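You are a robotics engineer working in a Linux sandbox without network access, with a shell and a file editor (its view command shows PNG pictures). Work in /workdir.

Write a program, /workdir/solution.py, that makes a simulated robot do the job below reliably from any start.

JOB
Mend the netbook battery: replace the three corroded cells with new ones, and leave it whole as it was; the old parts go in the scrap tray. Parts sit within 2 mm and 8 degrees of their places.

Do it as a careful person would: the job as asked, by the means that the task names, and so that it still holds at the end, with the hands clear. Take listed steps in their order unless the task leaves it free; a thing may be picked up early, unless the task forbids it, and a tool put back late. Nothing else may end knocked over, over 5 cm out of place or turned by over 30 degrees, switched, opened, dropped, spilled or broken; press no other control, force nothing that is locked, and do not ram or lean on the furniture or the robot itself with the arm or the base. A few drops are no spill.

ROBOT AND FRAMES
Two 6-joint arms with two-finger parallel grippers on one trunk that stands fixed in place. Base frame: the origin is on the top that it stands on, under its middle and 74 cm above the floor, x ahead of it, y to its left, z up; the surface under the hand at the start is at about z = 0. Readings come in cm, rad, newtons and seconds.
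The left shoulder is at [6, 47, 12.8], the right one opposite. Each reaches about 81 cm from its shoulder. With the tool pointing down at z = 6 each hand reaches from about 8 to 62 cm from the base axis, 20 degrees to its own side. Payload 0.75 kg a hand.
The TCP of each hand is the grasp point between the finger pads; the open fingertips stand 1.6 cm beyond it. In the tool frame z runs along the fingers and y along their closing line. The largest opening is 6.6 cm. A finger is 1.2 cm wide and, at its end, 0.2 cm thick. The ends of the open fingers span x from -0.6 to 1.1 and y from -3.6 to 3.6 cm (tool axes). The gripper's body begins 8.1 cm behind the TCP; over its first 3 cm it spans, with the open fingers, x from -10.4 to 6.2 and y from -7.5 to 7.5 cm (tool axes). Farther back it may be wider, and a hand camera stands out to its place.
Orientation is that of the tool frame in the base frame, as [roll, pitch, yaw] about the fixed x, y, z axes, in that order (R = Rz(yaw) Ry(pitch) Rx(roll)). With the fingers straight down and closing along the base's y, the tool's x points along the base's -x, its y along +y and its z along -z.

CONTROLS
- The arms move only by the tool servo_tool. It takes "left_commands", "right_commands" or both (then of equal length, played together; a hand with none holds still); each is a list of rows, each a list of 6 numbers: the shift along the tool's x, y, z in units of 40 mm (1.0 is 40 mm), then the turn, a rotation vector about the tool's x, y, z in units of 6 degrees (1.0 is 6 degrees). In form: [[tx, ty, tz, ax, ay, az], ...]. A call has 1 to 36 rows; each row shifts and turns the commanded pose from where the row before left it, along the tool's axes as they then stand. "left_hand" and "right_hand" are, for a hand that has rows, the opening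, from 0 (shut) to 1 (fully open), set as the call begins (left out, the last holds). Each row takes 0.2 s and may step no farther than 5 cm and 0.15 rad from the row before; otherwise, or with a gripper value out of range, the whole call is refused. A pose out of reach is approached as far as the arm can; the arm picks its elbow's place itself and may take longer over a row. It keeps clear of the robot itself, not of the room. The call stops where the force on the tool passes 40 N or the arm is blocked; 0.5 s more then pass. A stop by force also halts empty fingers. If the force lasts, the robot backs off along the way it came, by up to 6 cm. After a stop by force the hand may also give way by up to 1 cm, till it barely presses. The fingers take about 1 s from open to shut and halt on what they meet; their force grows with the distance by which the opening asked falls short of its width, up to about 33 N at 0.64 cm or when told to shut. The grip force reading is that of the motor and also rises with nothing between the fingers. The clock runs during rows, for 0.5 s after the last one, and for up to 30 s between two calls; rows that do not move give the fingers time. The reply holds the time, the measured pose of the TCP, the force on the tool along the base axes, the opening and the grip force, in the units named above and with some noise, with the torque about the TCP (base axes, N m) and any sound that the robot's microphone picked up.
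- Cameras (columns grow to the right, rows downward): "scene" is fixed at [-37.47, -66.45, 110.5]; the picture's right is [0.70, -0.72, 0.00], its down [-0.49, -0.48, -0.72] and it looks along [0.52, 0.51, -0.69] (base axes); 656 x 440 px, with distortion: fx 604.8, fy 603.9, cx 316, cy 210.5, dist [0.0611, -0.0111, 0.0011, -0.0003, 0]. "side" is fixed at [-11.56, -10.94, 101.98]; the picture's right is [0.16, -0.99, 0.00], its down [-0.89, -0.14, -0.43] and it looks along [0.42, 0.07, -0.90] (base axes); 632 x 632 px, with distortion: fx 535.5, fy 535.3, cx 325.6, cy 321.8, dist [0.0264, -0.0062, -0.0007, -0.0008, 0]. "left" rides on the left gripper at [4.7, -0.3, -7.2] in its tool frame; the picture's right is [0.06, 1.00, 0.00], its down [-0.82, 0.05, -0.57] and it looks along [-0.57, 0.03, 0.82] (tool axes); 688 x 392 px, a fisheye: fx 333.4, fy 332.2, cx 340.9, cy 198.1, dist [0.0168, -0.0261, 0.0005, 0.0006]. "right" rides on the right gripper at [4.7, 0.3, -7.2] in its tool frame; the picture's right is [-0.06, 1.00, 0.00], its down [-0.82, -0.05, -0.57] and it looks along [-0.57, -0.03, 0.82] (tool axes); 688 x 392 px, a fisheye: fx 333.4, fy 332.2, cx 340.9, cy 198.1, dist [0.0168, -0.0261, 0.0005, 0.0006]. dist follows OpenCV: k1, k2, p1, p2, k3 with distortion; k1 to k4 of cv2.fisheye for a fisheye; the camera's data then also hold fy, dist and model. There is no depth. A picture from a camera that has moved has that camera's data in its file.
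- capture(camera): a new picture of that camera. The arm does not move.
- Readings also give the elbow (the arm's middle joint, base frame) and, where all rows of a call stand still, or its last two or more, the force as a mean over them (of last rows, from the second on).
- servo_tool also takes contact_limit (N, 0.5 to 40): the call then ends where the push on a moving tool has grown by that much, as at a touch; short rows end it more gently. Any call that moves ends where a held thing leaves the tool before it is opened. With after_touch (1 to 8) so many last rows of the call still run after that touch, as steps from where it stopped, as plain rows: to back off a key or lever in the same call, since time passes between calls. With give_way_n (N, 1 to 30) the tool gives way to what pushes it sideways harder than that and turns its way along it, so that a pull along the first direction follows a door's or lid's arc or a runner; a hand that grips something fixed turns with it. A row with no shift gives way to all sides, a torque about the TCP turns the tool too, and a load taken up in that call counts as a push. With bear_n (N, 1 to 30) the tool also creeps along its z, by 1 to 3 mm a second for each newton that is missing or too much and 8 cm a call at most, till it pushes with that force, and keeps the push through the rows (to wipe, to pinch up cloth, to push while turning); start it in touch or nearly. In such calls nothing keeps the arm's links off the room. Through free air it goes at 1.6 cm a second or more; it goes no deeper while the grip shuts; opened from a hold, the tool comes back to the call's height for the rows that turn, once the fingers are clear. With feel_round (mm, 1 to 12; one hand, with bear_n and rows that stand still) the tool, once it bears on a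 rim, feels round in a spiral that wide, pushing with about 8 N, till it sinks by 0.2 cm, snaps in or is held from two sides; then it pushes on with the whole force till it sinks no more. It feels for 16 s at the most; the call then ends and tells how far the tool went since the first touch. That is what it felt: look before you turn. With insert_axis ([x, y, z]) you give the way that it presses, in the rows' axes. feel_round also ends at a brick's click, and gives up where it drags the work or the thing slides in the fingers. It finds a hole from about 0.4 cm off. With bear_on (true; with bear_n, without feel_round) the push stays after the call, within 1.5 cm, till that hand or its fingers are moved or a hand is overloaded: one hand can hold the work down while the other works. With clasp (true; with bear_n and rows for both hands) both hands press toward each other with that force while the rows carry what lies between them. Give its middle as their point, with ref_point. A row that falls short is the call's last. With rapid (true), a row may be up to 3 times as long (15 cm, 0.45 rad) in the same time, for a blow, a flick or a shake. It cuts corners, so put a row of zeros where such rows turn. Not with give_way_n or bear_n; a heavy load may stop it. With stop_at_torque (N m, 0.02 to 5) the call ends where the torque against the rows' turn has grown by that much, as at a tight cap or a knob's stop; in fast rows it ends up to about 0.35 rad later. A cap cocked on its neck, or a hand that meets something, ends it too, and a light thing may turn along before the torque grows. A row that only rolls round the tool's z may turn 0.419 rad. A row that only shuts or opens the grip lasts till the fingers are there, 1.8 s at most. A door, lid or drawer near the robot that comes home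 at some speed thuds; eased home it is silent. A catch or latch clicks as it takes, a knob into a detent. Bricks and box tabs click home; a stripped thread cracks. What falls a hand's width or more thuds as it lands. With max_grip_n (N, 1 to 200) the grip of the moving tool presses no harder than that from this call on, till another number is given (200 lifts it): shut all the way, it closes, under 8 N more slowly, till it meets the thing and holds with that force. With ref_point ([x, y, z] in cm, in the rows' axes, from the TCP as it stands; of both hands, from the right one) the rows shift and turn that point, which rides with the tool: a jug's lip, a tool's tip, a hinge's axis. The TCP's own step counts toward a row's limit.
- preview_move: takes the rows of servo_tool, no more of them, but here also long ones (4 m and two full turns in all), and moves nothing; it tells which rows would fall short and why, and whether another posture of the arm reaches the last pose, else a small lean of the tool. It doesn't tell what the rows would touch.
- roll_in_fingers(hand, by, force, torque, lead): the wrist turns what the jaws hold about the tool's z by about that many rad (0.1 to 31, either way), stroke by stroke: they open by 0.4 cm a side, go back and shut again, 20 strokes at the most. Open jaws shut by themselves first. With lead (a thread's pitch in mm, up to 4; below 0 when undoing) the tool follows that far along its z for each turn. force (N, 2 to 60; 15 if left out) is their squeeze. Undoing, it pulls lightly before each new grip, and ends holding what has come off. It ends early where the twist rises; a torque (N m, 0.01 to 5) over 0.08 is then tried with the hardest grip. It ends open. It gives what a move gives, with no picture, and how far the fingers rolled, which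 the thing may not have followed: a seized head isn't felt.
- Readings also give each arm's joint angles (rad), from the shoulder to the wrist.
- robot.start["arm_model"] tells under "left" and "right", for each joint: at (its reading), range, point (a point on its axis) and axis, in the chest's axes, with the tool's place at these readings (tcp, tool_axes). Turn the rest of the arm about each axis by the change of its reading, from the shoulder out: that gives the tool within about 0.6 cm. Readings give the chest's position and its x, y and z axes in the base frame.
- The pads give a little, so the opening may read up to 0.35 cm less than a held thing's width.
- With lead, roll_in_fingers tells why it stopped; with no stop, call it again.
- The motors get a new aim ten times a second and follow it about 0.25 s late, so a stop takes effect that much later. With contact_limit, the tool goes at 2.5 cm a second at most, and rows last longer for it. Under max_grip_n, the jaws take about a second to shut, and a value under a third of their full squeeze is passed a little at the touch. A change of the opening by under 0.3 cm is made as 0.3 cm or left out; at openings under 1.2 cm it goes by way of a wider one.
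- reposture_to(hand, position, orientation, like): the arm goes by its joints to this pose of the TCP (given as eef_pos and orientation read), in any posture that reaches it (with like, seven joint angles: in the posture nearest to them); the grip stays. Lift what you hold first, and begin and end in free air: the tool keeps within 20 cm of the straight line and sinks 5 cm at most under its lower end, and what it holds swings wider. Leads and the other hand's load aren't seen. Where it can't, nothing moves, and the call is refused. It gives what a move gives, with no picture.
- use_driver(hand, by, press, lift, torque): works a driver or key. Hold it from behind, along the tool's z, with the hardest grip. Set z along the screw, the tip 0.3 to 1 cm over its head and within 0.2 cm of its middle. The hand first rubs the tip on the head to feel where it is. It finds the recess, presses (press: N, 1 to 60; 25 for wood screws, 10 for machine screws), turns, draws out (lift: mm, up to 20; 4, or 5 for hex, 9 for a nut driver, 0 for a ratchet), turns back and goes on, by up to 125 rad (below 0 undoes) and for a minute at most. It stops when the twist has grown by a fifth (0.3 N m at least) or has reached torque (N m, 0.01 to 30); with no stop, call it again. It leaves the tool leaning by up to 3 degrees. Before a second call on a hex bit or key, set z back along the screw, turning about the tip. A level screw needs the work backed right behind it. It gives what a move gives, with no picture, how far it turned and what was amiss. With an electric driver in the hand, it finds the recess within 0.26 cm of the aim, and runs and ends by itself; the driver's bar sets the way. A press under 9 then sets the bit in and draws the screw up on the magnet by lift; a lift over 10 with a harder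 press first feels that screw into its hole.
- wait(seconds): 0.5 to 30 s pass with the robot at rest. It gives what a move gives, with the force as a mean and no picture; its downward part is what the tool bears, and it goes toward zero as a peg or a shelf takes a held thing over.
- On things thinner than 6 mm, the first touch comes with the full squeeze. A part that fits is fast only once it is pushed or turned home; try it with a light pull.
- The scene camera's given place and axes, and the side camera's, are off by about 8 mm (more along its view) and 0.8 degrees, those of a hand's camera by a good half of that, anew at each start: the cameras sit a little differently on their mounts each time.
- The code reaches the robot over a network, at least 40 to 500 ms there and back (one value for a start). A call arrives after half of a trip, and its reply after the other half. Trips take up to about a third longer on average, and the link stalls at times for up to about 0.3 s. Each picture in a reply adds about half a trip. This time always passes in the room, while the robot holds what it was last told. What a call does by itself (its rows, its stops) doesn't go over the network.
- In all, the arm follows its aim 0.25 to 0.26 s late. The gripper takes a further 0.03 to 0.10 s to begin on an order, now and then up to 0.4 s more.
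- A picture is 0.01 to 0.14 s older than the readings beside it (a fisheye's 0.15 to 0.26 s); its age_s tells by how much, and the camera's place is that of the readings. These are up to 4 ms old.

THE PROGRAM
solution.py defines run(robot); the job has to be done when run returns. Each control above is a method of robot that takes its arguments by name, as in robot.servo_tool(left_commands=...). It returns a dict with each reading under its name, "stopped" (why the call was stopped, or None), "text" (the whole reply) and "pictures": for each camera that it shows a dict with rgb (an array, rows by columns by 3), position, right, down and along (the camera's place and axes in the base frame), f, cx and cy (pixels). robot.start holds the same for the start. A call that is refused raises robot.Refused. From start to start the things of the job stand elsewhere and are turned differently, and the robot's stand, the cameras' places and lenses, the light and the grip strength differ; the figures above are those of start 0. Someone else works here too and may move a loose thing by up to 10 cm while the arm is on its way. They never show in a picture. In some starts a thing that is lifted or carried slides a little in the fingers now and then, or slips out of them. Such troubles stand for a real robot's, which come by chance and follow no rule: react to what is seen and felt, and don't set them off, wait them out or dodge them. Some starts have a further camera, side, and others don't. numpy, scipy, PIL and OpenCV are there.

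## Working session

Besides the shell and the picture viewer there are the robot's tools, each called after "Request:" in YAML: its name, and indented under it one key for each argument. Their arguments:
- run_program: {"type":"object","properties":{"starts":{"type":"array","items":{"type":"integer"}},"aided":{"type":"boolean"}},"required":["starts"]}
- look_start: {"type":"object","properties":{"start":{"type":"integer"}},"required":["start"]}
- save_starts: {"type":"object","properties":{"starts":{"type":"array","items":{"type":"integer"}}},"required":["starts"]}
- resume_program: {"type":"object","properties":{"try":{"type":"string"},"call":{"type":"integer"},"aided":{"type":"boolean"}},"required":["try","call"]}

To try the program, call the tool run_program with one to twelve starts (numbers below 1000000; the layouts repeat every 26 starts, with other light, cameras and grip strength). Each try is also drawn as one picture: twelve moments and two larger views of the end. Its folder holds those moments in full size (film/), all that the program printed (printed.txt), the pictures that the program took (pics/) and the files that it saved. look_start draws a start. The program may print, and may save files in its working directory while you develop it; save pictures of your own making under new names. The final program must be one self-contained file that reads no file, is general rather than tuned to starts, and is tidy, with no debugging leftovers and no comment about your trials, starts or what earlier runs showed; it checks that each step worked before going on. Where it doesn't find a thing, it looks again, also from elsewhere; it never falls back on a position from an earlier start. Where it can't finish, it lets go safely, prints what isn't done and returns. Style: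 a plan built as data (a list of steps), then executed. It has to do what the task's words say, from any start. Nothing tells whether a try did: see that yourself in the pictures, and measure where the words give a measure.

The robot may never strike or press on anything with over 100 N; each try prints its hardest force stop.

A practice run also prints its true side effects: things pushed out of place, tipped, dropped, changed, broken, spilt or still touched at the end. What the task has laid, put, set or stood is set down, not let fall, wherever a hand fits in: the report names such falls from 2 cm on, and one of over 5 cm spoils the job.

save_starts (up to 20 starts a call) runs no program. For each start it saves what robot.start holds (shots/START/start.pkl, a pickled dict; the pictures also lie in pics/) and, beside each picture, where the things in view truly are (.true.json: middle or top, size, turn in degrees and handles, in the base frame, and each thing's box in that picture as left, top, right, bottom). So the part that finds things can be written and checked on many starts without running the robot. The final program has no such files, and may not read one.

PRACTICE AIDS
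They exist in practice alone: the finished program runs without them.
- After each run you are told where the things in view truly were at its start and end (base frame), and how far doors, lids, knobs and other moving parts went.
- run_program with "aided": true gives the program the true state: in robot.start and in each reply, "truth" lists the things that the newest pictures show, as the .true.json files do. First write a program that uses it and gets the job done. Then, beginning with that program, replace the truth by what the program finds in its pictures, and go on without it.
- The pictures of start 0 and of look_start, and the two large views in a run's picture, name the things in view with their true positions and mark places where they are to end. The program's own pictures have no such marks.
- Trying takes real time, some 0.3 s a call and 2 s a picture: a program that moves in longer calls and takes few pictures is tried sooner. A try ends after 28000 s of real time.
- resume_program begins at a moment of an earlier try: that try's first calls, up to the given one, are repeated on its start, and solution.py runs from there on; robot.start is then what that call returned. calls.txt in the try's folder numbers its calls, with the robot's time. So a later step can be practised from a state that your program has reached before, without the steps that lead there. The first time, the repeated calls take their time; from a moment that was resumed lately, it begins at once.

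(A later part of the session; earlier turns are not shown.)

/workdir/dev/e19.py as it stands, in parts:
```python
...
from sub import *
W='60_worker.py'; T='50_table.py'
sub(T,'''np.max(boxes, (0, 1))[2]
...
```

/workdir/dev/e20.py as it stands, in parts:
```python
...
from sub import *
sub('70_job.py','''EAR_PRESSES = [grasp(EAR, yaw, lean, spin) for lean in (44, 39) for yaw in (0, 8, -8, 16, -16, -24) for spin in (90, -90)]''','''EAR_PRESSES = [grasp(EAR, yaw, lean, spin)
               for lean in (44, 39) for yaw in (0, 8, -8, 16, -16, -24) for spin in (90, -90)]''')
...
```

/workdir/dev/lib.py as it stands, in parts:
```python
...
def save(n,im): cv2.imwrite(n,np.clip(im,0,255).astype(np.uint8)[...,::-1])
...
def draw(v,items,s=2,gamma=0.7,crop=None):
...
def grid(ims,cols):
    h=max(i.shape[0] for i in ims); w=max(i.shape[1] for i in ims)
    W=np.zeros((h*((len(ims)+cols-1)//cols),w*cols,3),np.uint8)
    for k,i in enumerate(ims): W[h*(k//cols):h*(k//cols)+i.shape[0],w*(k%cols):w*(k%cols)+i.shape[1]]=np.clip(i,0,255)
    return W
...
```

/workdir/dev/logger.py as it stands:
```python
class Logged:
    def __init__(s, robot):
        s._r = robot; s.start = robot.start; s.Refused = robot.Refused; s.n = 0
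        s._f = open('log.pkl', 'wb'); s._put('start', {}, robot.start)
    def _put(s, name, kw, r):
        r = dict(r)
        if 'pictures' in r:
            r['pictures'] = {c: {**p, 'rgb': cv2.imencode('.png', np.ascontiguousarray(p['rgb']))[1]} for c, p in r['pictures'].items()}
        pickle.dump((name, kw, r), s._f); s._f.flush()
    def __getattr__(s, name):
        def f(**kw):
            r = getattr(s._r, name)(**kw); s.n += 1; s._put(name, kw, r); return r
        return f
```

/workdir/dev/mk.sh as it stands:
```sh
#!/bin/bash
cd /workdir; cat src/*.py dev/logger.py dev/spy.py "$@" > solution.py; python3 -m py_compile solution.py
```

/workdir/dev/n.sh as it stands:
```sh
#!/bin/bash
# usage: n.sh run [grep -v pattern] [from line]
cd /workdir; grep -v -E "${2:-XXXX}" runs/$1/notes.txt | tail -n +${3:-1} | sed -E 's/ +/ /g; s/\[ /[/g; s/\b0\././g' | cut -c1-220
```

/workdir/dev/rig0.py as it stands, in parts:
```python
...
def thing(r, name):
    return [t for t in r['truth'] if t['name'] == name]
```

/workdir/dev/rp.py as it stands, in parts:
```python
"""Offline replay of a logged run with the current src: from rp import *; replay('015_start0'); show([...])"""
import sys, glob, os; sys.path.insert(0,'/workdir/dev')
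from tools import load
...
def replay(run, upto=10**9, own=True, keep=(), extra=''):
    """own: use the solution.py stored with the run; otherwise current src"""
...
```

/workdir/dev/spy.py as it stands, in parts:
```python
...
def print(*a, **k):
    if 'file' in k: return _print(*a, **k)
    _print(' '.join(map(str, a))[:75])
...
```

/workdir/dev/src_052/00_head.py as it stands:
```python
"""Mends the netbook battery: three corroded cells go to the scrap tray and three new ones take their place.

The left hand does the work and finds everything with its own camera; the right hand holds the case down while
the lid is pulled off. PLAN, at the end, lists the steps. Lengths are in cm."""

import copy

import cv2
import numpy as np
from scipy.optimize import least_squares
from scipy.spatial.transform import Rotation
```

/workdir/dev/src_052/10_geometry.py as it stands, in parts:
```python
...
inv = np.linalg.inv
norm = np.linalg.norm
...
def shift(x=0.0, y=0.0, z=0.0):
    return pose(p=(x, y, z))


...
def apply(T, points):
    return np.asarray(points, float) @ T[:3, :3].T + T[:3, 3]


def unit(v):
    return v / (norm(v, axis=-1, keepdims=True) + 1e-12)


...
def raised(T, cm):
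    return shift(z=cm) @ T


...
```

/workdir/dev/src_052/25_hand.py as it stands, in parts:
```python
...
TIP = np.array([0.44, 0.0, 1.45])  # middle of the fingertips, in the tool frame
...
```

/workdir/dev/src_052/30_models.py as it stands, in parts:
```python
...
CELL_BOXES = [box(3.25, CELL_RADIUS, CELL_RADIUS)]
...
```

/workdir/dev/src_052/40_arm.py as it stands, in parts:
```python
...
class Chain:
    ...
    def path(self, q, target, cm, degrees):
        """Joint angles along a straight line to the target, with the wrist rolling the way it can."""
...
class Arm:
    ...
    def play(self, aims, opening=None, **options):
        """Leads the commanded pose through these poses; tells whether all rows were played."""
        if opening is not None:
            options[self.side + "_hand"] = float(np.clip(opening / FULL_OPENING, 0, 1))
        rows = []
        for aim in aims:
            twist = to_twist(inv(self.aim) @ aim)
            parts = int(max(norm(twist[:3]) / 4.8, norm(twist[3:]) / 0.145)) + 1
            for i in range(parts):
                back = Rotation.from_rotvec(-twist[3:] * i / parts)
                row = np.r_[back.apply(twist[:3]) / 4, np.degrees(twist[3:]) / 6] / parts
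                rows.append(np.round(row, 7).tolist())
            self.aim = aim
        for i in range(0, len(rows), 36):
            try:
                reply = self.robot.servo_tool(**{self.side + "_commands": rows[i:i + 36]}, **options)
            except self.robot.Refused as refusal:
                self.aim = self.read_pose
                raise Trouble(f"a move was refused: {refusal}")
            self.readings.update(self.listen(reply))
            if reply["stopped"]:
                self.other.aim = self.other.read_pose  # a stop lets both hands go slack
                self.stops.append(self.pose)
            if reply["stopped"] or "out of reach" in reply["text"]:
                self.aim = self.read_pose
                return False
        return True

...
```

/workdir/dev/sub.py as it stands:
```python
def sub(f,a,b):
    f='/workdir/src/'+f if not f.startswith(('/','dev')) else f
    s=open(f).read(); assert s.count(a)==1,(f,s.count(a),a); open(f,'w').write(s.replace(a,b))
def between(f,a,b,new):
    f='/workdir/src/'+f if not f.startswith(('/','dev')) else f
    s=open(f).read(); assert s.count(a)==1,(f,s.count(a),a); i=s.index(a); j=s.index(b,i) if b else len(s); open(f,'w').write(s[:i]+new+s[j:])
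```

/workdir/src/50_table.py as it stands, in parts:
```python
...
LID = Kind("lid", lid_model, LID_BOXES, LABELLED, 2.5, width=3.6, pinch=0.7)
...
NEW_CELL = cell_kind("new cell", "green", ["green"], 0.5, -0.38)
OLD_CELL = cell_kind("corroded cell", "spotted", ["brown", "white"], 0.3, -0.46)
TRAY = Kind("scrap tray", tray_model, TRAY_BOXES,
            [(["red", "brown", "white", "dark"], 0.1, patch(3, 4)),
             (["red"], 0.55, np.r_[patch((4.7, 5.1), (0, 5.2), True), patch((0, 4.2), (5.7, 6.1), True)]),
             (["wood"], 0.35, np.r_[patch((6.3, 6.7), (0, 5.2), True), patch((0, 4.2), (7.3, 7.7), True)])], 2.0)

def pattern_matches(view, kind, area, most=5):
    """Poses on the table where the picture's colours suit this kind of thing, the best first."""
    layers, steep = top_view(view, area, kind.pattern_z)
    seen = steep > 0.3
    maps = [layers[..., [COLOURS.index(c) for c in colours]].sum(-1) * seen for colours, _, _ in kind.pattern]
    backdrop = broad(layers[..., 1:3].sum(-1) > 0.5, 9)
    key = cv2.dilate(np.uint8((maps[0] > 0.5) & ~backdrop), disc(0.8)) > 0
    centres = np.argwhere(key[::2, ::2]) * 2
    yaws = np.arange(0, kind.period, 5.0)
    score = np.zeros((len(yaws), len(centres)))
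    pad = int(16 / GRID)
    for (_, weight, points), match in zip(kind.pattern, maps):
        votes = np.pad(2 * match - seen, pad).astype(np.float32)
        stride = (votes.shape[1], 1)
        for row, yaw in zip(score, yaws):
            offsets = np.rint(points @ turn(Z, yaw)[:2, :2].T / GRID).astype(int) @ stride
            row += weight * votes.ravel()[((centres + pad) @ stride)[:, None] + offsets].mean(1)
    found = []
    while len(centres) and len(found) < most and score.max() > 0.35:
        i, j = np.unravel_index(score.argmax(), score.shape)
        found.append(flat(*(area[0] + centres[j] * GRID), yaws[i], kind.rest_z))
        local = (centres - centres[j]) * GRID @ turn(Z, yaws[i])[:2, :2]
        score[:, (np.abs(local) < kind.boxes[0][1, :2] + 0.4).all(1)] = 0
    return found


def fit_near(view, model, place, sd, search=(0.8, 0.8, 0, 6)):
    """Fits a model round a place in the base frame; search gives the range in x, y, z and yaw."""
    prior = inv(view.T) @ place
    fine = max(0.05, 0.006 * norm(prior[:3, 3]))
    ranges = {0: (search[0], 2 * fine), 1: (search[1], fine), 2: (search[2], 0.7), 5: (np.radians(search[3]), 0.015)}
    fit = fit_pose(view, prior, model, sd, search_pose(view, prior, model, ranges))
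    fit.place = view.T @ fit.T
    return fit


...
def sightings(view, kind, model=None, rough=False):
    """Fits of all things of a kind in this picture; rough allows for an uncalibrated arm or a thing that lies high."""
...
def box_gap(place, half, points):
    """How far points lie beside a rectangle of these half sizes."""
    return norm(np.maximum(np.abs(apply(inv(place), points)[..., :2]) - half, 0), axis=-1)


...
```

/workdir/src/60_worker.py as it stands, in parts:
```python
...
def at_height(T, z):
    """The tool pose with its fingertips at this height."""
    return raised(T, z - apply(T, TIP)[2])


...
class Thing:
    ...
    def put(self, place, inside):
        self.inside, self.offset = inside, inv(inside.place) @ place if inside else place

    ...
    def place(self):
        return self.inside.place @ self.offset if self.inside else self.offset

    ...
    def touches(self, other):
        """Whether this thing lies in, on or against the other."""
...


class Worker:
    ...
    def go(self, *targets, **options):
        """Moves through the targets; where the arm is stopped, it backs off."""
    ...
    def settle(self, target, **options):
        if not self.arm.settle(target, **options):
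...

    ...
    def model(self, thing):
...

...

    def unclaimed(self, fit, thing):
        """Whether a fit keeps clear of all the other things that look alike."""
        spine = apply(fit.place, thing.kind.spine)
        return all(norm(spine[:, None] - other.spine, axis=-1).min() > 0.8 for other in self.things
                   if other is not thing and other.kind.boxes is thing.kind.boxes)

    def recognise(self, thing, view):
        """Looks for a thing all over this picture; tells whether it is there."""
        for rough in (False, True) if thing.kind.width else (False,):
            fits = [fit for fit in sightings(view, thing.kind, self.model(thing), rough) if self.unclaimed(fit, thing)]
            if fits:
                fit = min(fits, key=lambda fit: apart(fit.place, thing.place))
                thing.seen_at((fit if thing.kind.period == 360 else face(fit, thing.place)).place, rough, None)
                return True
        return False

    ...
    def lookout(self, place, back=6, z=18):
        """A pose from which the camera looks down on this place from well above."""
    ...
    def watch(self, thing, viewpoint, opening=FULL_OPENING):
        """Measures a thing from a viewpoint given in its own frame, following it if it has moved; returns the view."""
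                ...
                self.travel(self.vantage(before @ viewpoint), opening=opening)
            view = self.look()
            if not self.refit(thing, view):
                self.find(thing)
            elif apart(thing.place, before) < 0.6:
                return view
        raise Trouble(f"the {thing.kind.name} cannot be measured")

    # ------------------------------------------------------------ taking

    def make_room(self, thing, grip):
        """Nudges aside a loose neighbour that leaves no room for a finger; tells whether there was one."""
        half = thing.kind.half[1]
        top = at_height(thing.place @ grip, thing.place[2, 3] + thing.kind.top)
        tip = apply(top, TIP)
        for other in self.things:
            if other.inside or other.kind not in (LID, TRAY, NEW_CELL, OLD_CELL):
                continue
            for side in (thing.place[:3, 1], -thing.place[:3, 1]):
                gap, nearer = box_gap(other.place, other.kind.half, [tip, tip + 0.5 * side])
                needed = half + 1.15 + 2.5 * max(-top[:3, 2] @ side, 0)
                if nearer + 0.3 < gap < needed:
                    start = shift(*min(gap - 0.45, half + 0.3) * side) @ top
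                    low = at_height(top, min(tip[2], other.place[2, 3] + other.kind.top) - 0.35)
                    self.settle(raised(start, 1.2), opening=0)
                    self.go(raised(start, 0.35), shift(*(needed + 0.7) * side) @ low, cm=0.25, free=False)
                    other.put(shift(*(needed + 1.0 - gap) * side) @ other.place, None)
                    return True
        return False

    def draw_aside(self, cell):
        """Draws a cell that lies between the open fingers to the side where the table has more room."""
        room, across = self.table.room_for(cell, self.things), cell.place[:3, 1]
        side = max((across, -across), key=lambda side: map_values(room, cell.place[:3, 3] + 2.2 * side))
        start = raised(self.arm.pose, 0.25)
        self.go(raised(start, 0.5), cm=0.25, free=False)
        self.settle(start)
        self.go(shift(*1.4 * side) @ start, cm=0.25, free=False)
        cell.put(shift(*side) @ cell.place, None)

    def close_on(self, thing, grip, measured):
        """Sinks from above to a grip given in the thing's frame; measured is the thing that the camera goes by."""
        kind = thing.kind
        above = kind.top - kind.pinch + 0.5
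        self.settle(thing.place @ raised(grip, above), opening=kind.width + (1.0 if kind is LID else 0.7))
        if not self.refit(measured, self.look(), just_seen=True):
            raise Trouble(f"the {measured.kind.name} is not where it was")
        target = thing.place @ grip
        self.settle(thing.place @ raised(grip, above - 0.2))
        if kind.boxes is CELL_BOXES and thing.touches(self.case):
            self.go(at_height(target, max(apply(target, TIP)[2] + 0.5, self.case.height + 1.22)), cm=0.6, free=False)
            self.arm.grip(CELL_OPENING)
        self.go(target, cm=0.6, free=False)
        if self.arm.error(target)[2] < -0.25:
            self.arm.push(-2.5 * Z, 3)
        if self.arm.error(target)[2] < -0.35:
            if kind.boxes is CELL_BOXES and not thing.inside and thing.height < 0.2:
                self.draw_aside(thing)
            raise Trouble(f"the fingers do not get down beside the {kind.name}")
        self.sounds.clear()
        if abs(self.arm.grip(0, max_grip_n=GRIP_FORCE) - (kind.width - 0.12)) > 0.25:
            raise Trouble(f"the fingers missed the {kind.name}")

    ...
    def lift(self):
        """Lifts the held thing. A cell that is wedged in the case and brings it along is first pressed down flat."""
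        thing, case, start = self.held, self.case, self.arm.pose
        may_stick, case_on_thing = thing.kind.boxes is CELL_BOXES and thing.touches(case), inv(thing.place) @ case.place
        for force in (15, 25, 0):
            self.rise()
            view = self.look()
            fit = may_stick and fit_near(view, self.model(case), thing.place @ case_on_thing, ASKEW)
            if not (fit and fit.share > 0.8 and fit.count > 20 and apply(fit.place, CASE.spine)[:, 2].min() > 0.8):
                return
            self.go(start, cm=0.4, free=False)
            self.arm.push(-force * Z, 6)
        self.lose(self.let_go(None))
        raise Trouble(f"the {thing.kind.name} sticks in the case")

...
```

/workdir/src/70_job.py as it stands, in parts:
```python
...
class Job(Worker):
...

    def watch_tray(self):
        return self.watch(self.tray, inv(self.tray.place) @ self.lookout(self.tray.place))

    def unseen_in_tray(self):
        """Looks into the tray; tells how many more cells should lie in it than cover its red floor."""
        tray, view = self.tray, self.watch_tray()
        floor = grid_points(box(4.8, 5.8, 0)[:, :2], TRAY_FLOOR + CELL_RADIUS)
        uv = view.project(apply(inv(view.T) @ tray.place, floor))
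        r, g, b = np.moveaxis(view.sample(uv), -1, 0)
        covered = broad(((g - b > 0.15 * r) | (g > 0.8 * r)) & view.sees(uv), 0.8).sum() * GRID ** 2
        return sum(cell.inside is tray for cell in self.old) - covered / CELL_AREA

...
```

View /workdir/view/a.png

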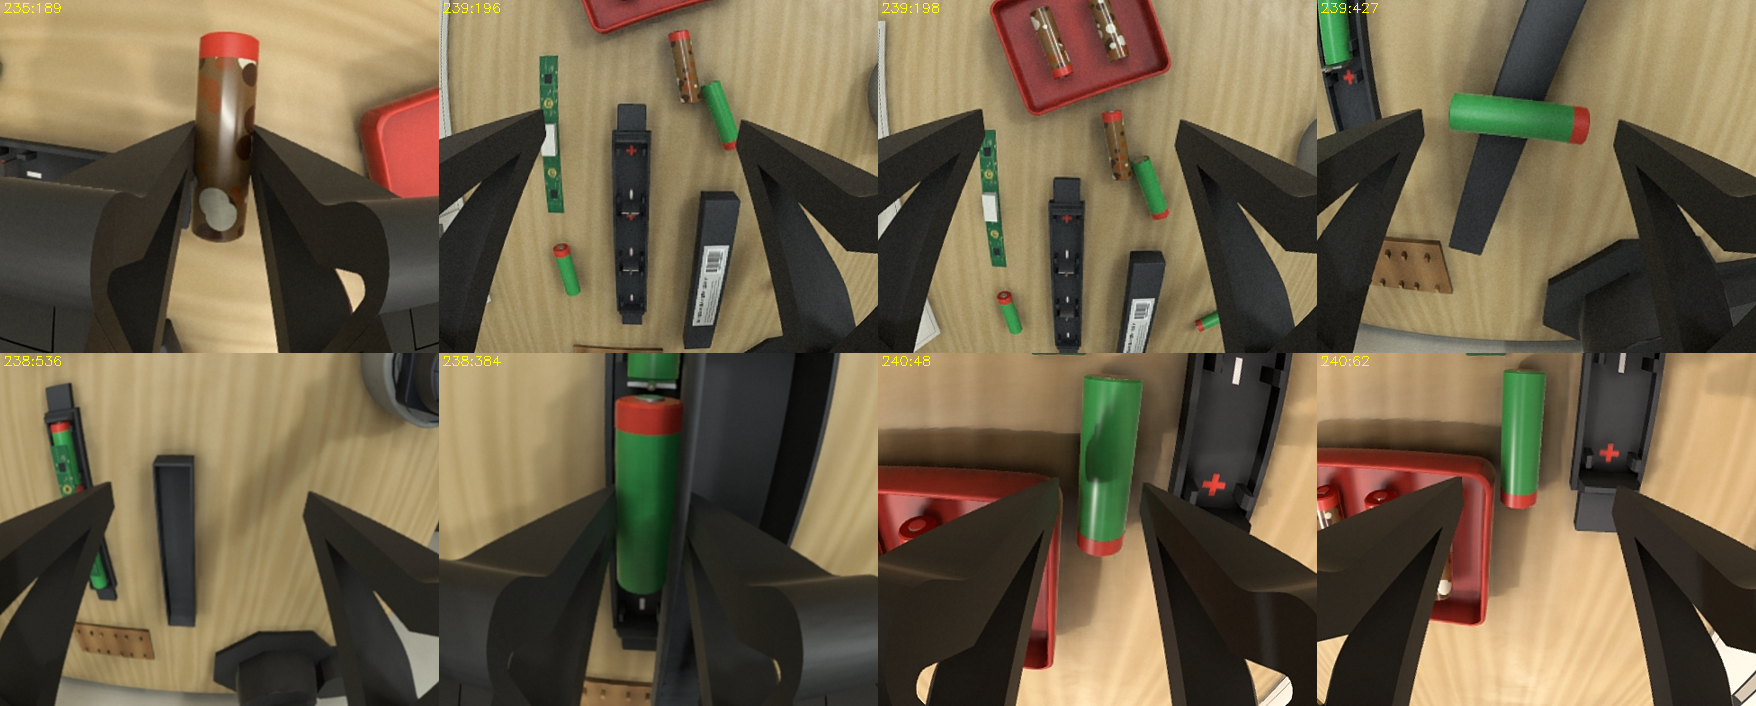

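```bash
cd /workdir; cat > dev/t45.py <<'EOF'
import sys; sys.path.insert(0,'/workdir/dev')
from rp import *
import numpy as np, lib
run=sys.argv[1]; calls=[int(c) for c in sys.argv[2].split(',')]
G=replay(run,max(calls),keep=calls); j=G['_job']; K=G[sys.argv[3]]
ims=[]
for c in calls:
    v=[f for f in G['FITS'] if f[0]==c][-1][1]
    Ts=G['pattern_matches'](v,K,G['TABLE']); fits=[]
    for T in Ts:
        f=G['fit_near'](v,K.model,T,G['LYING'],(0.9,0.8,0,7)); fits.append(f)
        print(c,G['_p'](T),'->',G['_p'](f.place),G['_f'](f))
    ims.append(lib.draw(v,[(f.T,K.model) for f in fits],2.0)[:500,400:1000])
print([G['_p'](t.place) for t in j.old+j.new])
lib.save('view/a.png',lib.grid(ims,len(ims)))
EOF
python3 dev/t45.py 055_start239 194,196,198 OLD_CELL 2>&1 | grep -v "slipped out of\|log ends"
```

```text
194 (26.50 1.00 0.90 y-75.0 p0.0) -> (26.59 0.89 0.86 y-75.2 p0.0) sh 0.81 iv 1.00 n 92 sd [0.02 0.02 0.07]
194 (31.50 -2.50 0.90 y5.0 p0.0) -> (31.84 -3.31 0.90 y14.2 p0.0) sh 0.33 iv 0.39 n 21 sd [0.06 0.03 0.08]
196 (27.00 1.00 0.90 y-80.0 p0.0) -> (26.60 0.87 0.89 y-75.5 p-0.0) sh 0.88 iv 1.00 n 93 sd [0.02 0.02 0.08]
196 (35.50 -4.00 0.90 y155.0 p0.0) -> (34.88 -4.56 0.90 y152.4 p-0.0) sh 0.12 iv 0.61 n 13 sd [0.08 0.08 0.08]
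196 (31.50 -3.00 0.90 y5.0 p0.0) -> (31.96 -3.57 0.90 y8.4 p-0.0) sh 0.19 iv 0.96 n 36 sd [0.06 0.04 0.08]
198 (27.00 1.00 0.90 y-80.0 p0.0) -> (26.60 0.87 0.89 y-75.5 p-0.0) sh 0.88 iv 1.00 n 93 sd [0.02 0.02 0.08]
198 (35.50 -4.00 0.90 y155.0 p0.0) -> (34.88 -4.56 0.90 y152.4 p-0.0) sh 0.12 iv 0.61 n 13 sd [0.08 0.08 0.08]
198 (31.50 -3.00 0.90 y5.0 p0.0) -> (31.96 -3.57 0.90 y8.4 p-0.0) sh 0.19 iv 0.96 n 36 sd [0.06 0.04 0.08]
['(27.94 -10.25 1.48 y-67.3 p0.0)', '(33.24 -8.10 1.39 y112.6 p0.0)', '(30.33 2.92 0.90 y-82.3 p0.0)', '(24.91 5.87 0.88 y118.7 p0.0)', '(38.22 23.08 0.88 y-82.1 p0.0)', '(10.26 23.62 0.88 y30.3 p0.0)']
```

View /workdir/view/a.png

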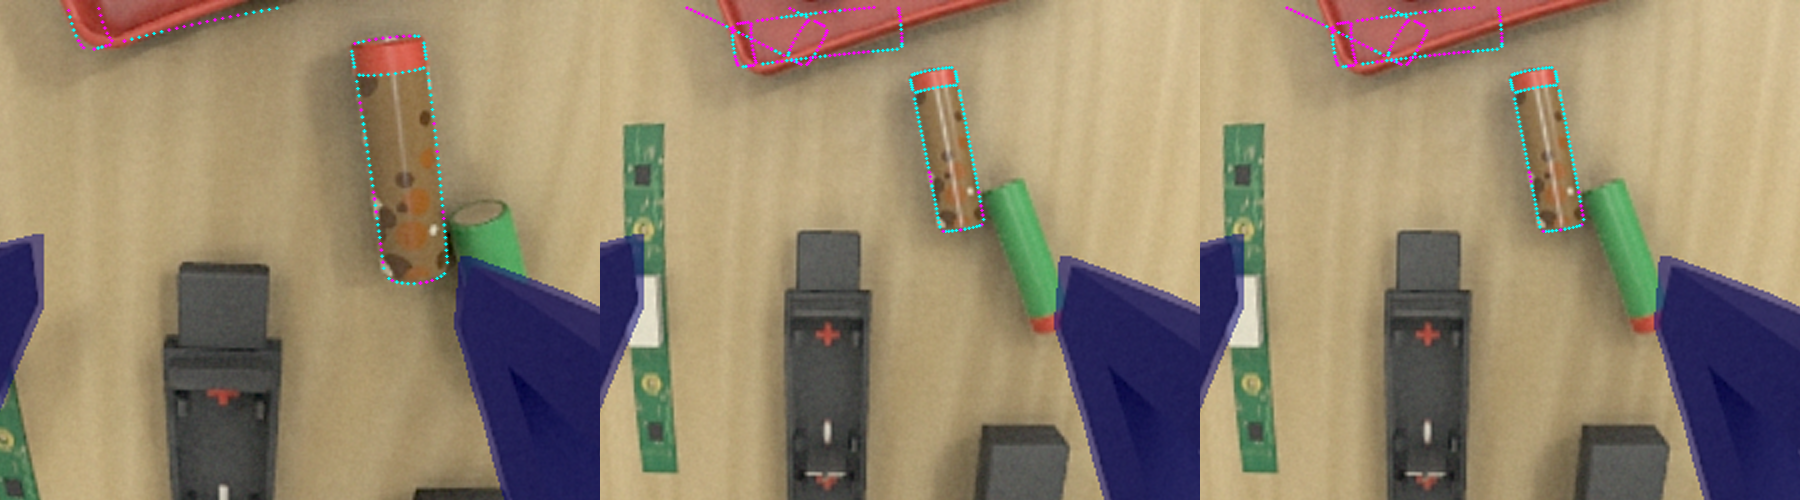

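```bash
cd /workdir; cat > dev/ed.py <<'EOF'
import sys; sys.path.insert(0,'/workdir/dev')
from sub import *
W='60_worker.py'
between(W,'    def unclaimed(','    def recognise(','''    def unclaimed(self, fit, thing, view):
        """Whether most of a fit keeps clear, in this picture, of the other things that have the same shape."""
        eye = view.T[:3, 3]
        others = [other.spine for other in self.things if other is not thing and other.kind.boxes is thing.kind.boxes]
        rays, spine = unit(np.reshape(others, (-1, 3)) - eye), apply(fit.place, thing.kind.spine) - eye
        return np.median(norm(np.cross(spine[:, None], rays), axis=-1).min(1, initial=np.inf)) > 0.8

''')
sub(W,'''            fits = [fit for fit in sightings(view, thing.kind, self.model(thing), rough) if self.unclaimed(fit, thing)]
''','''            fits = sightings(view, thing.kind, self.model(thing), rough)
            fits = [fit for fit in fits if self.unclaimed(fit, thing, view)]
''')
between(W,'    def make_room(','    def draw_aside(','''    def make_room(self, thing, grip):
        """Nudges aside a loose neighbour that leaves no room for a finger; tells whether there was one."""
        half, across = thing.kind.half[1], thing.place[:3, 1]
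        loose = [other for other in self.things if not other.inside and other.kind in (LID, TRAY, NEW_CELL, OLD_CELL)]
        for along, other, side in product((0, -1.2, 1.2), loose, (across, -across)):
            top = at_height(thing.place @ shift(along) @ grip, thing.place[2, 3] + thing.kind.top)
            tip = apply(top, TIP)
            gap, nearer = box_gap(other.place, other.kind.half, [tip, tip + 0.5 * side])
            needed = half + 1.15 + 2.5 * max(-top[:3, 2] @ side, 0)
            if nearer + 0.3 < gap < needed - 0.3 * abs(along):
                start = shift(*min(gap - 0.45, half + 0.3) * side) @ top
                low = at_height(top, min(tip[2], other.place[2, 3] + other.kind.top) - 0.35)
                self.settle(raised(start, 1.2), opening=0)
                self.go(raised(start, 0.35), shift(*(needed + 0.7) * side) @ low, cm=0.25, free=False)
                other.put(shift(*(needed + 0.7 - gap) * side) @ other.place, None)
                self.watch_from_above(other)
                return True
        return False

''')
sub(W,'''    # ------------------------------------------------------------ taking
''','''    def watch_from_above(self, thing):
        return self.watch(thing, inv(thing.place) @ self.lookout(thing.place))

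    # ------------------------------------------------------------ taking
''')
sub('00_head.py','import copy\n','import copy\nfrom itertools import product\n')
J='70_job.py'
sub(J,'''    def watch_tray(self):
        return self.watch(self.tray, inv(self.tray.place) @ self.lookout(self.tray.place))

''','')
sub(J,'self.tray, self.watch_tray()','self.tray, self.watch_from_above(self.tray)')
sub(J,'self.watch_tray()','self.watch_from_above(tray)')
sub(W,'''            if kind.boxes is CELL_BOXES and not thing.inside and thing.height < 0.2:
                self.draw_aside(thing)
''','''            self.arm.stops.append(target)
            if kind.boxes is CELL_BOXES and not thing.inside and apply(self.arm.pose, TIP)[2] < 1.5:
                self.draw_aside(thing)
''')
sub(W,'''        may_stick, case_on_thing = thing.kind.boxes is CELL_BOXES and thing.touches(case), inv(thing.place) @ case.place
''','''        case_on_thing = inv(thing.place) @ case.place
        may_stick = (thing.kind.boxes is CELL_BOXES and thing.height > 0.5
                     and box_gap(case.place, (8.0, 0.0), thing.place[:3, 3]) < 0.7)
''')
sub('40_arm.py','''  # a stop lets both hands go slack
                self.stops.append(self.pose)
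            if reply["stopped"] or "out of reach" in reply["text"]:
''','''  # a stop lets both hands go slack
            if reply["stopped"] or "out of reach" in reply["text"]:
                self.stops.append(self.pose)
''')
EOF
python3 dev/ed.py; grep -n "watch_tray\|watch_from_above" src/*.py; awk 'length>120' src/*.py;  dev/n.sh 055_start234 | grep -E "DROP|recognise|DRAWN|NUDGED|TROUBLE|refit new" | sed -n '/^\[1[0-9][0-9]\]/,/^\[40[5]\]/p' | sed -E "s/ sd \[[^]]*\]//; s/ p-?0?\.0\)/)/; s/ d \[.*//; s/ \['.*//" | grep -v "slipped out" | cut -c1-100 | grep -v "refit new cell OK"
```

```text
src/60_worker.py:278:    def watch_from_above(self, thing):
src/60_worker.py:298:                self.watch_from_above(other)
src/70_job.py:196:        tray, view = self.tray, self.watch_from_above(self.tray)
src/70_job.py:215:                self.watch_from_above(tray)
[101] DROP corroded cell (25.02 2.57 5.52 y-104.4 p3.3)
[109] recognise corroded cell False (24.95 2.50 .90 y-104.9)
[111] recognise corroded cell False (24.95 2.50 .90 y-104.9)
[113] recognise corroded cell False (24.95 2.50 .90 y-104.9)
[115] recognise corroded cell True (31.96 3.21 -2.57 y-117.7 p-.3)
[121] NUDGED near (31.32 2.94 .87 y-117.4)
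[160] DROP corroded cell (28.16 1.15 5.17 y-107.8 p2.3)
[168] recognise corroded cell False (28.28 1.09 .90 y-107.7)
[170] recognise corroded cell True (34.20 1.46 .90 y-83.7)
[186] DRAWN (33.26 1.37 .86 y-84.5) tip [33.03 .63 2.48]
[186] TROUBLE the fingers do not get down beside the corroded cell
[228] DROP corroded cell (26.30 1.70 4.94 y-117.5 p1.3)
[236] recognise corroded cell True (26.97 3.12 .89 y173.1)
[249] DRAWN (26.86 2.18 .85 y173.2) tip [27.3 1.59 1.81]
[249] TROUBLE the fingers do not get down beside the corroded cell
[254] NUDGED near (26.94 2.22 .85 y173.4)
[301] DROP new cell (22.22 11.92 5.61 y-87.7 p-.7)
[307] recognise new cell True (22.34 11.73 .84 y-87.7)
[345] DROP new cell (23.40 19.58 5.90 y-110.3 p0.9)
[351] recognise new cell False (23.31 19.55 .90 y-110.6)
[353] recognise new cell True (18.01 32.22 .20 y-153.6 p-.9)
[387] refit new cell FAIL (18.01 32.22 .20 y-153.6 p-.9) sh .00 iv 1.00 n 0
[389] recognise new cell False (18.01 32.22 .20 y-153.6 p-.9)
[391] recognise new cell False (18.01 32.22 .20 y-153.6 p-.9)
[393] recognise new cell False (18.01 32.22 .20 y-153.6 p-.9)
[395] recognise new cell False (18.01 32.22 .20 y-153.6 p-.9)
[397] recognise new cell False (18.01 32.22 .20 y-153.6 p-.9)
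[399] recognise new cell False (18.01 32.22 .20 y-153.6 p-.9)
[401] recognise new cell True (26.60 12.17 2.72 y-90.3 p-.3)
[403] refit new cell FAIL (26.60 12.17 2.72 y-90.3 p-.3) sh .54 iv 1.00 n 73
[405] recognise new cell True (5.34 3.50 .88 y-41.4)
```

```bash
cd /workdir; dev/mk.sh; (echo; echo SEED=1; cat dev/fault3.py) >> solution.py; cat > dev/ft.sh <<'EOF'
#!/bin/bash
# usage: ft.sh run [extra pattern]  -> short trace of drops and troubles
cd /workdir; dev/n.sh $1 | grep -E "DROP|TROUBLE|STOP|recognise.*True|DRAWN|NUDGED|hangs.*sh (\.[89]|1)|${2:-XXXX}" | sed -E "s/ sd \[[^]]*\]//; s/ p-?0?\.0\)/)/; s/ d \[.*//; s/ \['.*//" | grep -v "slipped out" | cut -c1-120
EOF
chmod +x dev/ft.sh
```

```text
(no output)
```

Request:
run_program:
  starts: [234,235,233,239,240,231,229,237]

```text
start 234: the program ran to its end; ended at 685 s after 461 calls; force stops 0; side effects: none; picture: runs/056_start234/film.png
truly, at the start (base frame, cm): green cell middle [36.2, 26.8, 0.9], turned 53.0 degrees; green cell middle [17.1, 20.0, 0.9], turned -59.0 degrees; green cell middle [17.7, 31.1, 0.9], turned -153.0 degrees; battery lid middle [25.6, 18.0, 2.2], turned -90.0 degrees; scrap tray top [25.5, -5.8, 0.4], turned -118.0 degrees; scrap tray middle [25.5, -5.8, 1.2], turned -118.0 degrees; battery case middle [25.6, 18.0, 1.4], turned -90.0 degrees; cell rest middle [27.6, 41.5, 0.7], turned -90.0 degrees; battery leaflet middle [56.0, 8.8, 13.3], turned -94.0 degrees
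truly, at the end (base frame, cm): green cell middle [26.1, 18.0, 1.2], turned -90.0 degrees; green cell middle [26.2, 11.1, 1.2], turned -90.0 degrees; green cell middle [26.1, 24.9, 1.2], turned -89.0 degrees; battery lid middle [26.1, 18.0, 2.2], turned -89.0 degrees; corroded cell middle [25.9, -8.1, 1.3], turned -113.0 degrees; corroded cell middle [28.3, -9.4, 1.3], turned -114.0 degrees; corroded cell middle [22.7, -6.6, 1.3], turned 67.0 degrees; scrap tray top [25.4, -8.0, 0.4], turned -114.0 degrees; battery case middle [26.1, 18.0, 1.4], turned -89.0 degrees; cell rest middle [27.6, 41.5, 0.7], turned -90.0 degrees; scrap tray middle [25.4, -8.0, 1.2], turned -114.0 degrees; battery leaflet middle [56.0, 8.8, 13.3], turned -94.0 degrees
put corroded cell 1 in the scrap tray: the corroded cell slipped out of the
put corroded cell 2 in the scrap tray: the corroded cell slipped out of the
put corroded cell 3 in the scrap tray: the corroded cell slipped out of the
lay new cell 1 in, red end to plus: the new cell slipped out of the fingers
lay new cell 2 in, red end to plus: the new cell slipped out of the fingers
The battery is mended.

start 235: the program ran to its end; ended at 900 s after 478 calls; force stops 0; side effects: none; picture: runs/056_start235/film.png
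truly, at the start (base frame, cm): green cell middle [25.7, 35.4, 0.9], turned -139.0 degrees; green cell middle [27.4, 20.0, 0.9], turned 59.0 degrees; green cell middle [11.5, 28.5, 0.9], turned 61.0 degrees; battery lid middle [20.6, 18.0, 2.2], turned -90.0 degrees; scrap tray top [23.5, -10.0, 0.4], turned -59.0 degrees; cell rest middle [25.4, 43.0, 0.7], turned -82.0 degrees; battery leaflet middle [49.1, 15.0, 13.3], turned -95.0 degrees; battery case middle [20.6, 18.0, 1.4], turned -90.0 degrees; scrap tray middle [23.5, -10.0, 1.2], turned -59.0 degrees
truly, at the end (base frame, cm): green cell middle [20.7, 25.0, 1.1], turned -90.0 degrees; green cell middle [20.7, 11.1, 1.2], turned -90.0 degrees; green cell middle [20.7, 18.0, 1.2], turned -90.0 degrees; battery lid middle [20.7, 18.0, 2.2], turned -90.0 degrees; corroded cell middle [22.6, -10.5, 1.3], turned 126.0 degrees; corroded cell middle [27.7, -8.4, 1.3], turned -54.0 degrees; corroded cell middle [21.0, -12.3, 1.3], turned 117.0 degrees; scrap tray top [23.8, -10.9, 0.4], turned -64.0 degrees; cell rest middle [25.4, 43.0, 0.7], turned -82.0 degrees; battery case middle [20.7, 18.0, 1.4], turned -90.0 degrees; battery leaflet middle [49.1, 15.0, 13.3], turned -95.0 degrees; scrap tray middle [23.8, -10.9, 1.2], turned -64.0 degrees
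put corroded cell 1 in the scrap tray: the corroded cell slipped out of the
put corroded cell 2 in the scrap tray: the corroded cell slipped out of the
lay new cell 1 in, red end to plus: the new cell slipped out of the fingers
lay new cell 3 in, red end to plus: the new cell slipped out of the fingers
The battery is mended.

start 233: the program ran to its end; ended at 494 s after 338 calls; force stops 0; side effects: none; picture: runs/056_start233/film.png
truly, at the start (base frame, cm): green cell middle [14.2, 33.2, 0.9], turned 59.0 degrees; green cell middle [39.2, 19.0, 0.9], turned -114.0 degrees; green cell middle [39.4, 31.7, 0.9], turned 1.0 degrees; battery lid middle [30.6, 18.0, 2.2], turned -90.0 degrees; scrap tray top [35.4, -11.0, 0.4], turned -130.0 degrees; cell rest middle [32.6, 41.5, 0.7], turned -90.0 degrees; battery leaflet middle [56.4, 21.1, 13.3], turned -87.0 degrees; battery case middle [30.6, 18.0, 1.4], turned -90.0 degrees; scrap tray middle [35.4, -11.0, 1.2], turned -130.0 degrees
truly, at the end (base frame, cm): protection board middle [17.5, 22.1, 0.5], turned -91.0 degrees; green cell middle [14.2, 33.2, 0.9], turned 59.0 degrees; green cell middle [39.2, 19.0, 0.9], turned -114.0 degrees; green cell middle [39.4, 31.7, 0.9], turned 1.0 degrees; battery lid middle [23.5, 18.0, 1.3], turned -90.0 degrees; corroded cell middle [47.5, -1.7, 0.9], turned -72.0 degrees; corroded cell middle [36.0, -11.7, 1.3], turned -130.0 degrees; corroded cell middle [33.3, -9.3, 1.3], turned -120.0 degrees; scrap tray top [35.5, -11.0, 0.4], turned -130.0 degrees; cell rest middle [32.6, 41.5, 0.7], turned -90.0 degrees; battery case middle [30.3, 18.1, 1.4], turned -91.0 degrees; scrap tray middle [35.5, -11.0, 1.2], turned -130.0 degrees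; battery leaflet middle [56.4, 21.1, 13.3], turned -87.0 degrees
take the lid off: the lid slipped out of the fingers
put corroded cell 1 in the scrap tray: the corroded cell slipped out of the
put corroded cell 2 in the scrap tray: the corroded cell slipped out of the
put corroded cell 3 in the scrap tray: the corroded cell slipped out of the
put corroded cell 3 in the scrap tray: the corroded cell is not to be found
put corroded cell 3 in the scrap tray: the corroded cell is not to be found
put corroded cell 3 in the scrap tray: the corroded cell is not to be found
put corroded cell 3 in the scrap tray: the corroded cell is not to be found
put corroded cell 3 in the scrap tray: the corroded cell is not to be found
Not done: put corroded cell 3 in the scrap tray; read the pole marks; lay n

start 239: the program ran to its end; ended at 850 s after 540 calls; force stops 2, the hardest at 49 N; side effects: none; picture: runs/056_start239/film.png
truly, at the start (base frame, cm): green cell middle [37.9, 22.6, 0.9], turned -83.0 degrees; green cell middle [24.4, 5.8, 0.9], turned 118.0 degrees; green cell middle [10.1, 23.6, 0.9], turned 30.0 degrees; battery lid middle [30.6, 18.0, 2.2], turned -90.0 degrees; scrap tray top [29.7, -7.5, 0.4], turned -59.0 degrees; scrap tray middle [29.7, -7.5, 1.2], turned -59.0 degrees; battery case middle [30.6, 18.0, 1.4], turned -90.0 degrees; cell rest middle [32.6, 41.5, 0.7], turned -90.0 degrees; battery leaflet middle [59.8, 8.8, 13.3], turned -89.0 degrees
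truly, at the end (base frame, cm): green cell middle [30.6, 17.1, 1.2], turned -89.0 degrees; green cell middle [30.7, 10.3, 1.2], turned -89.0 degrees; green cell middle [30.5, 24.1, 1.2], turned -89.0 degrees; battery lid middle [30.7, 17.2, 2.2], turned -89.0 degrees; corroded cell middle [29.6, -7.7, 1.3], turned 131.0 degrees; corroded cell middle [32.1, -5.9, 1.3], turned 119.0 degrees; corroded cell middle [27.3, -9.2, 1.3], turned -59.0 degrees; scrap tray top [29.8, -7.5, 0.4], turned -59.0 degrees; cell rest middle [32.6, 41.5, 0.7], turned -90.0 degrees; battery case middle [30.7, 17.2, 1.4], turned -89.0 degrees; scrap tray middle [29.8, -7.5, 1.2], turned -59.0 degrees; battery leaflet middle [59.8, 8.8, 13.3], turned -89.0 degrees
put corroded cell 2 in the scrap tray: the corroded cell slipped out of the
put corroded cell 3 in the scrap tray: the corroded cell slipped out of the
lay new cell 1 in, red end to plus: the new cell slipped out of the fingers
lay new cell 1 in, red end to plus: the fingers do not get down beside the 
lay new cell 2 in, red end to plus: the new cell slipped out of the fingers
lay new cell 2 in, red end to plus: the arm was stopped on its way
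lay new cell 2 in, red end to plus: the arm was stopped
lay new cell 3 in, red end to plus: the new cell slipped out of the fingers
lay new cell 3 in, red end to plus: the arm was stopped on its way
lay new cell 3 in, red end to plus: the arm was stopped on its way
The battery is mended.

start 240: the program ran to its end; ended at 749 s after 541 calls; force stops 0; side effects: none; picture: runs/056_start240/film.png
truly, at the start (base frame, cm): green cell middle [38.3, 28.7, 0.9], turned 94.0 degrees; green cell middle [19.1, 25.5, 0.9], turned -96.0 degrees; green cell middle [9.6, 32.4, 0.9], turned -112.0 degrees; battery lid middle [30.6, 18.0, 2.2], turned -90.0 degrees; scrap tray top [19.0, 3.5, 0.4], turned -96.0 degrees; scrap tray middle [19.0, 3.5, 1.2], turned -96.0 degrees; cell rest middle [32.6, 41.5, 0.7], turned -90.0 degrees; battery case middle [30.6, 18.0, 1.4], turned -90.0 degrees; battery leaflet middle [53.1, 6.0, 13.3], turned -85.0 degrees
truly, at the end (base frame, cm): green cell middle [32.0, 10.9, 1.2], turned -85.0 degrees; green cell middle [31.5, 17.7, 1.2], turned -85.0 degrees; green cell middle [30.8, 24.7, 1.2], turned -85.0 degrees; battery lid middle [31.4, 17.8, 2.2], turned -86.0 degrees; corroded cell middle [19.2, 3.0, 1.3], turned -98.0 degrees; corroded cell middle [21.8, 2.9, 1.3], turned 82.0 degrees; corroded cell middle [15.5, 3.7, 1.3], turned 82.0 degrees; scrap tray top [19.0, 3.2, 0.4], turned -98.0 degrees; battery case middle [31.4, 17.8, 1.4], turned -85.0 degrees; cell rest middle [32.6, 41.5, 0.7], turned -90.0 degrees; scrap tray middle [19.0, 3.2, 1.2], turned -98.0 degrees; battery leaflet middle [53.1, 6.0, 13.3], turned -85.0 degrees
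put corroded cell 2 in the scrap tray: the corroded cell slipped out of the
put corroded cell 2 in the scrap tray: the fingers do not get down beside t
put corroded cell 2 in the scrap tray: the scrap tray cannot be measured
lay new cell 1 in, red end to plus: the new cell slipped out of the fingers
lay new cell 2 in, red end to plus: the new cell slipped out of the fingers
lay new cell 3 in, red end to plus: the new cell slipped out of the fingers
The battery is mended.

start 231: the program ran to its end; ended at 351 s after 212 calls; force stops 0; side effects: none; picture: runs/056_start231/film.png
truly, at the start (base frame, cm): green cell middle [48.9, 52.4, 0.9], turned -119.0 degrees; green cell middle [43.7, 19.2, 0.9], turned 159.0 degrees; green cell middle [27.6, 11.2, 0.9], turned 9.0 degrees; battery lid middle [35.6, 18.0, 2.2], turned -90.0 degrees; scrap tray top [39.2, -8.7, 0.4], turned -129.0 degrees; cell rest middle [37.6, 41.5, 0.7], turned -90.0 degrees; battery case middle [35.6, 18.0, 1.4], turned -90.0 degrees; battery leaflet middle [61.8, 23.7, 13.3], turned -83.0 degrees; scrap tray middle [39.2, -8.7, 1.2], turned -129.0 degrees
truly, at the end (base frame, cm): protection board middle [19.7, 4.4, 0.5], turned -90.0 degrees; green cell middle [48.9, 52.4, 0.9], turned -119.0 degrees; green cell middle [43.7, 19.2, 0.9], turned 159.0 degrees; green cell middle [27.6, 11.2, 0.9], turned 9.0 degrees; battery lid middle [19.0, 27.3, 1.3], turned -88.0 degrees; corroded cell middle [50.7, -2.7, 0.9], turned 65.0 degrees; corroded cell middle [36.4, -10.0, 1.3], turned -49.0 degrees; corroded cell middle [40.7, -7.0, 1.3], turned -39.0 degrees; scrap tray top [39.2, -8.9, 0.4], turned -129.0 degrees; battery case middle [35.3, 18.7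, 1.4], turned -90.0 degrees; cell rest middle [37.6, 41.5, 0.7], turned -90.0 degrees; scrap tray middle [39.2, -8.9, 1.2], turned -129.0 degrees; battery leaflet middle [61.8, 23.7, 13.3], turned -83.0 degrees
put corroded cell 1 in the scrap tray: the corroded cell slipped out of the
put corroded cell 3 in the scrap tray: the corroded cell slipped out of the
put corroded cell 3 in the scrap tray: a corroded cell is out of reach
put corroded cell 3 in the scrap tray: a corroded cell is out of reach
put corroded cell 3 in the scrap tray: a corroded cell is out of reach
put corroded cell 3 in the scrap tray: a corroded cell is out of reach
put corroded cell 3 in the scrap tray: a corroded cell is out of reach
Not done: put corroded cell 3 in the scrap tray; read the pole marks; lay n

start 229: the program ran to its end; ended at 765 s after 451 calls; force stops 0; side effects: none; picture: runs/056_start229/film.png
truly, at the start (base frame, cm): green cell middle [10.7, 31.2, 0.9], turned 0.0 degrees; green cell middle [12.9, 20.6, 0.9], turned -161.0 degrees; green cell middle [37.7, 26.2, 0.9], turned 78.0 degrees; battery lid middle [30.6, 18.0, 2.2], turned -90.0 degrees; scrap tray top [33.9, -11.3, 0.4], turned -96.0 degrees; cell rest middle [32.6, 41.5, 0.7], turned -90.0 degrees; battery case middle [30.6, 18.0, 1.4], turned -90.0 degrees; scrap tray middle [33.9, -11.3, 1.2], turned -96.0 degrees; battery leaflet middle [57.0, 14.4, 13.3], turned -92.0 degrees
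truly, at the end (base frame, cm): green cell middle [30.7, 24.5, 1.2], turned -83.0 degrees; green cell middle [31.5, 17.8, 1.2], turned -83.0 degrees; green cell middle [32.3, 10.8, 1.2], turned -83.0 degrees; battery lid middle [31.5, 17.7, 2.2], turned -83.0 degrees; corroded cell middle [33.9, -15.5, 1.3], turned -177.0 degrees; corroded cell middle [35.0, -11.1, 1.3], turned -77.0 degrees; corroded cell middle [30.7, -11.3, 1.3], turned -96.0 degrees; scrap tray top [34.2, -11.7, 0.4], turned -96.0 degrees; cell rest middle [32.6, 41.5, 0.7], turned -90.0 degrees; battery case middle [31.5, 17.7, 1.4], turned -83.0 degrees; scrap tray middle [34.2, -11.7, 1.2], turned -96.0 degrees; battery leaflet middle [57.0, 14.4, 13.3], turned -92.0 degrees
put corroded cell 1 in the scrap tray: the corroded cell slipped out of the
put corroded cell 3 in the scrap tray: the corroded cell slipped out of the
put corroded cell 3 in the scrap tray: the corroded cell slipped out of the
lay new cell 1 in, red end to plus: the new cell slipped out of the fingers
lay new cell 3 in, red end to plus: the new cell slipped out of the fingers
The battery is mended.

start 237: the program ran to its end; ended at 1022 s after 759 calls; force stops 0; side effects: none; picture: runs/056_start237/film.png
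truly, at the start (base frame, cm): green cell middle [46.9, 29.2, 0.9], turned -38.0 degrees; green cell middle [41.7, 18.3, 0.9], turned 72.0 degrees; green cell middle [45.9, 39.7, 0.9], turned -109.0 degrees; battery lid middle [35.6, 23.0, 2.2], turned -90.0 degrees; scrap tray top [28.4, -4.4, 0.4], turned -110.0 degrees; cell rest middle [37.6, 46.5, 0.7], turned -90.0 degrees; battery case middle [35.6, 23.0, 1.4], turned -90.0 degrees; battery leaflet middle [63.6, 22.0, 13.3], turned -83.0 degrees
truly, at the end (base frame, cm): 
put corroded cell 1 in the scrap tray: the corroded cell slipped out of the
put corroded cell 2 in the scrap tray: the corroded cell slipped out of the
put corroded cell 2 in the scrap tray: the lid is not to be found
put corroded cell 3 in the scrap tray: the corroded cell slipped out of the
lay new cell 1 in, red end to plus: the new cell slipped out of the fingers
lay new cell 2 in, red end to plus: the new cell slipped out of the fingers
lay new cell 2 in, red end to plus: the lid is not to be found
lay new cell 2 in, red end to plus: the lid is not to be found
lay new cell 2 in, red end to plus: the lid is not to be found
lay new cell 3 in, red end to plus: the new cell slipped out of the fingers
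lay new cell 3 in, red end to plus: the fingers do not get down beside the 
put the board back: the lid is not to be found
put the lid on: the lid is not to be found
put the lid on: the lid is not to be found
put the lid on: the lid is not to be found
put the lid on: the lid is not to be found
put the lid on: the lid is not to be found
put the lid on: the lid is not to be found
Not done: put the lid on; press the lid till it clicks; look the work over;
```

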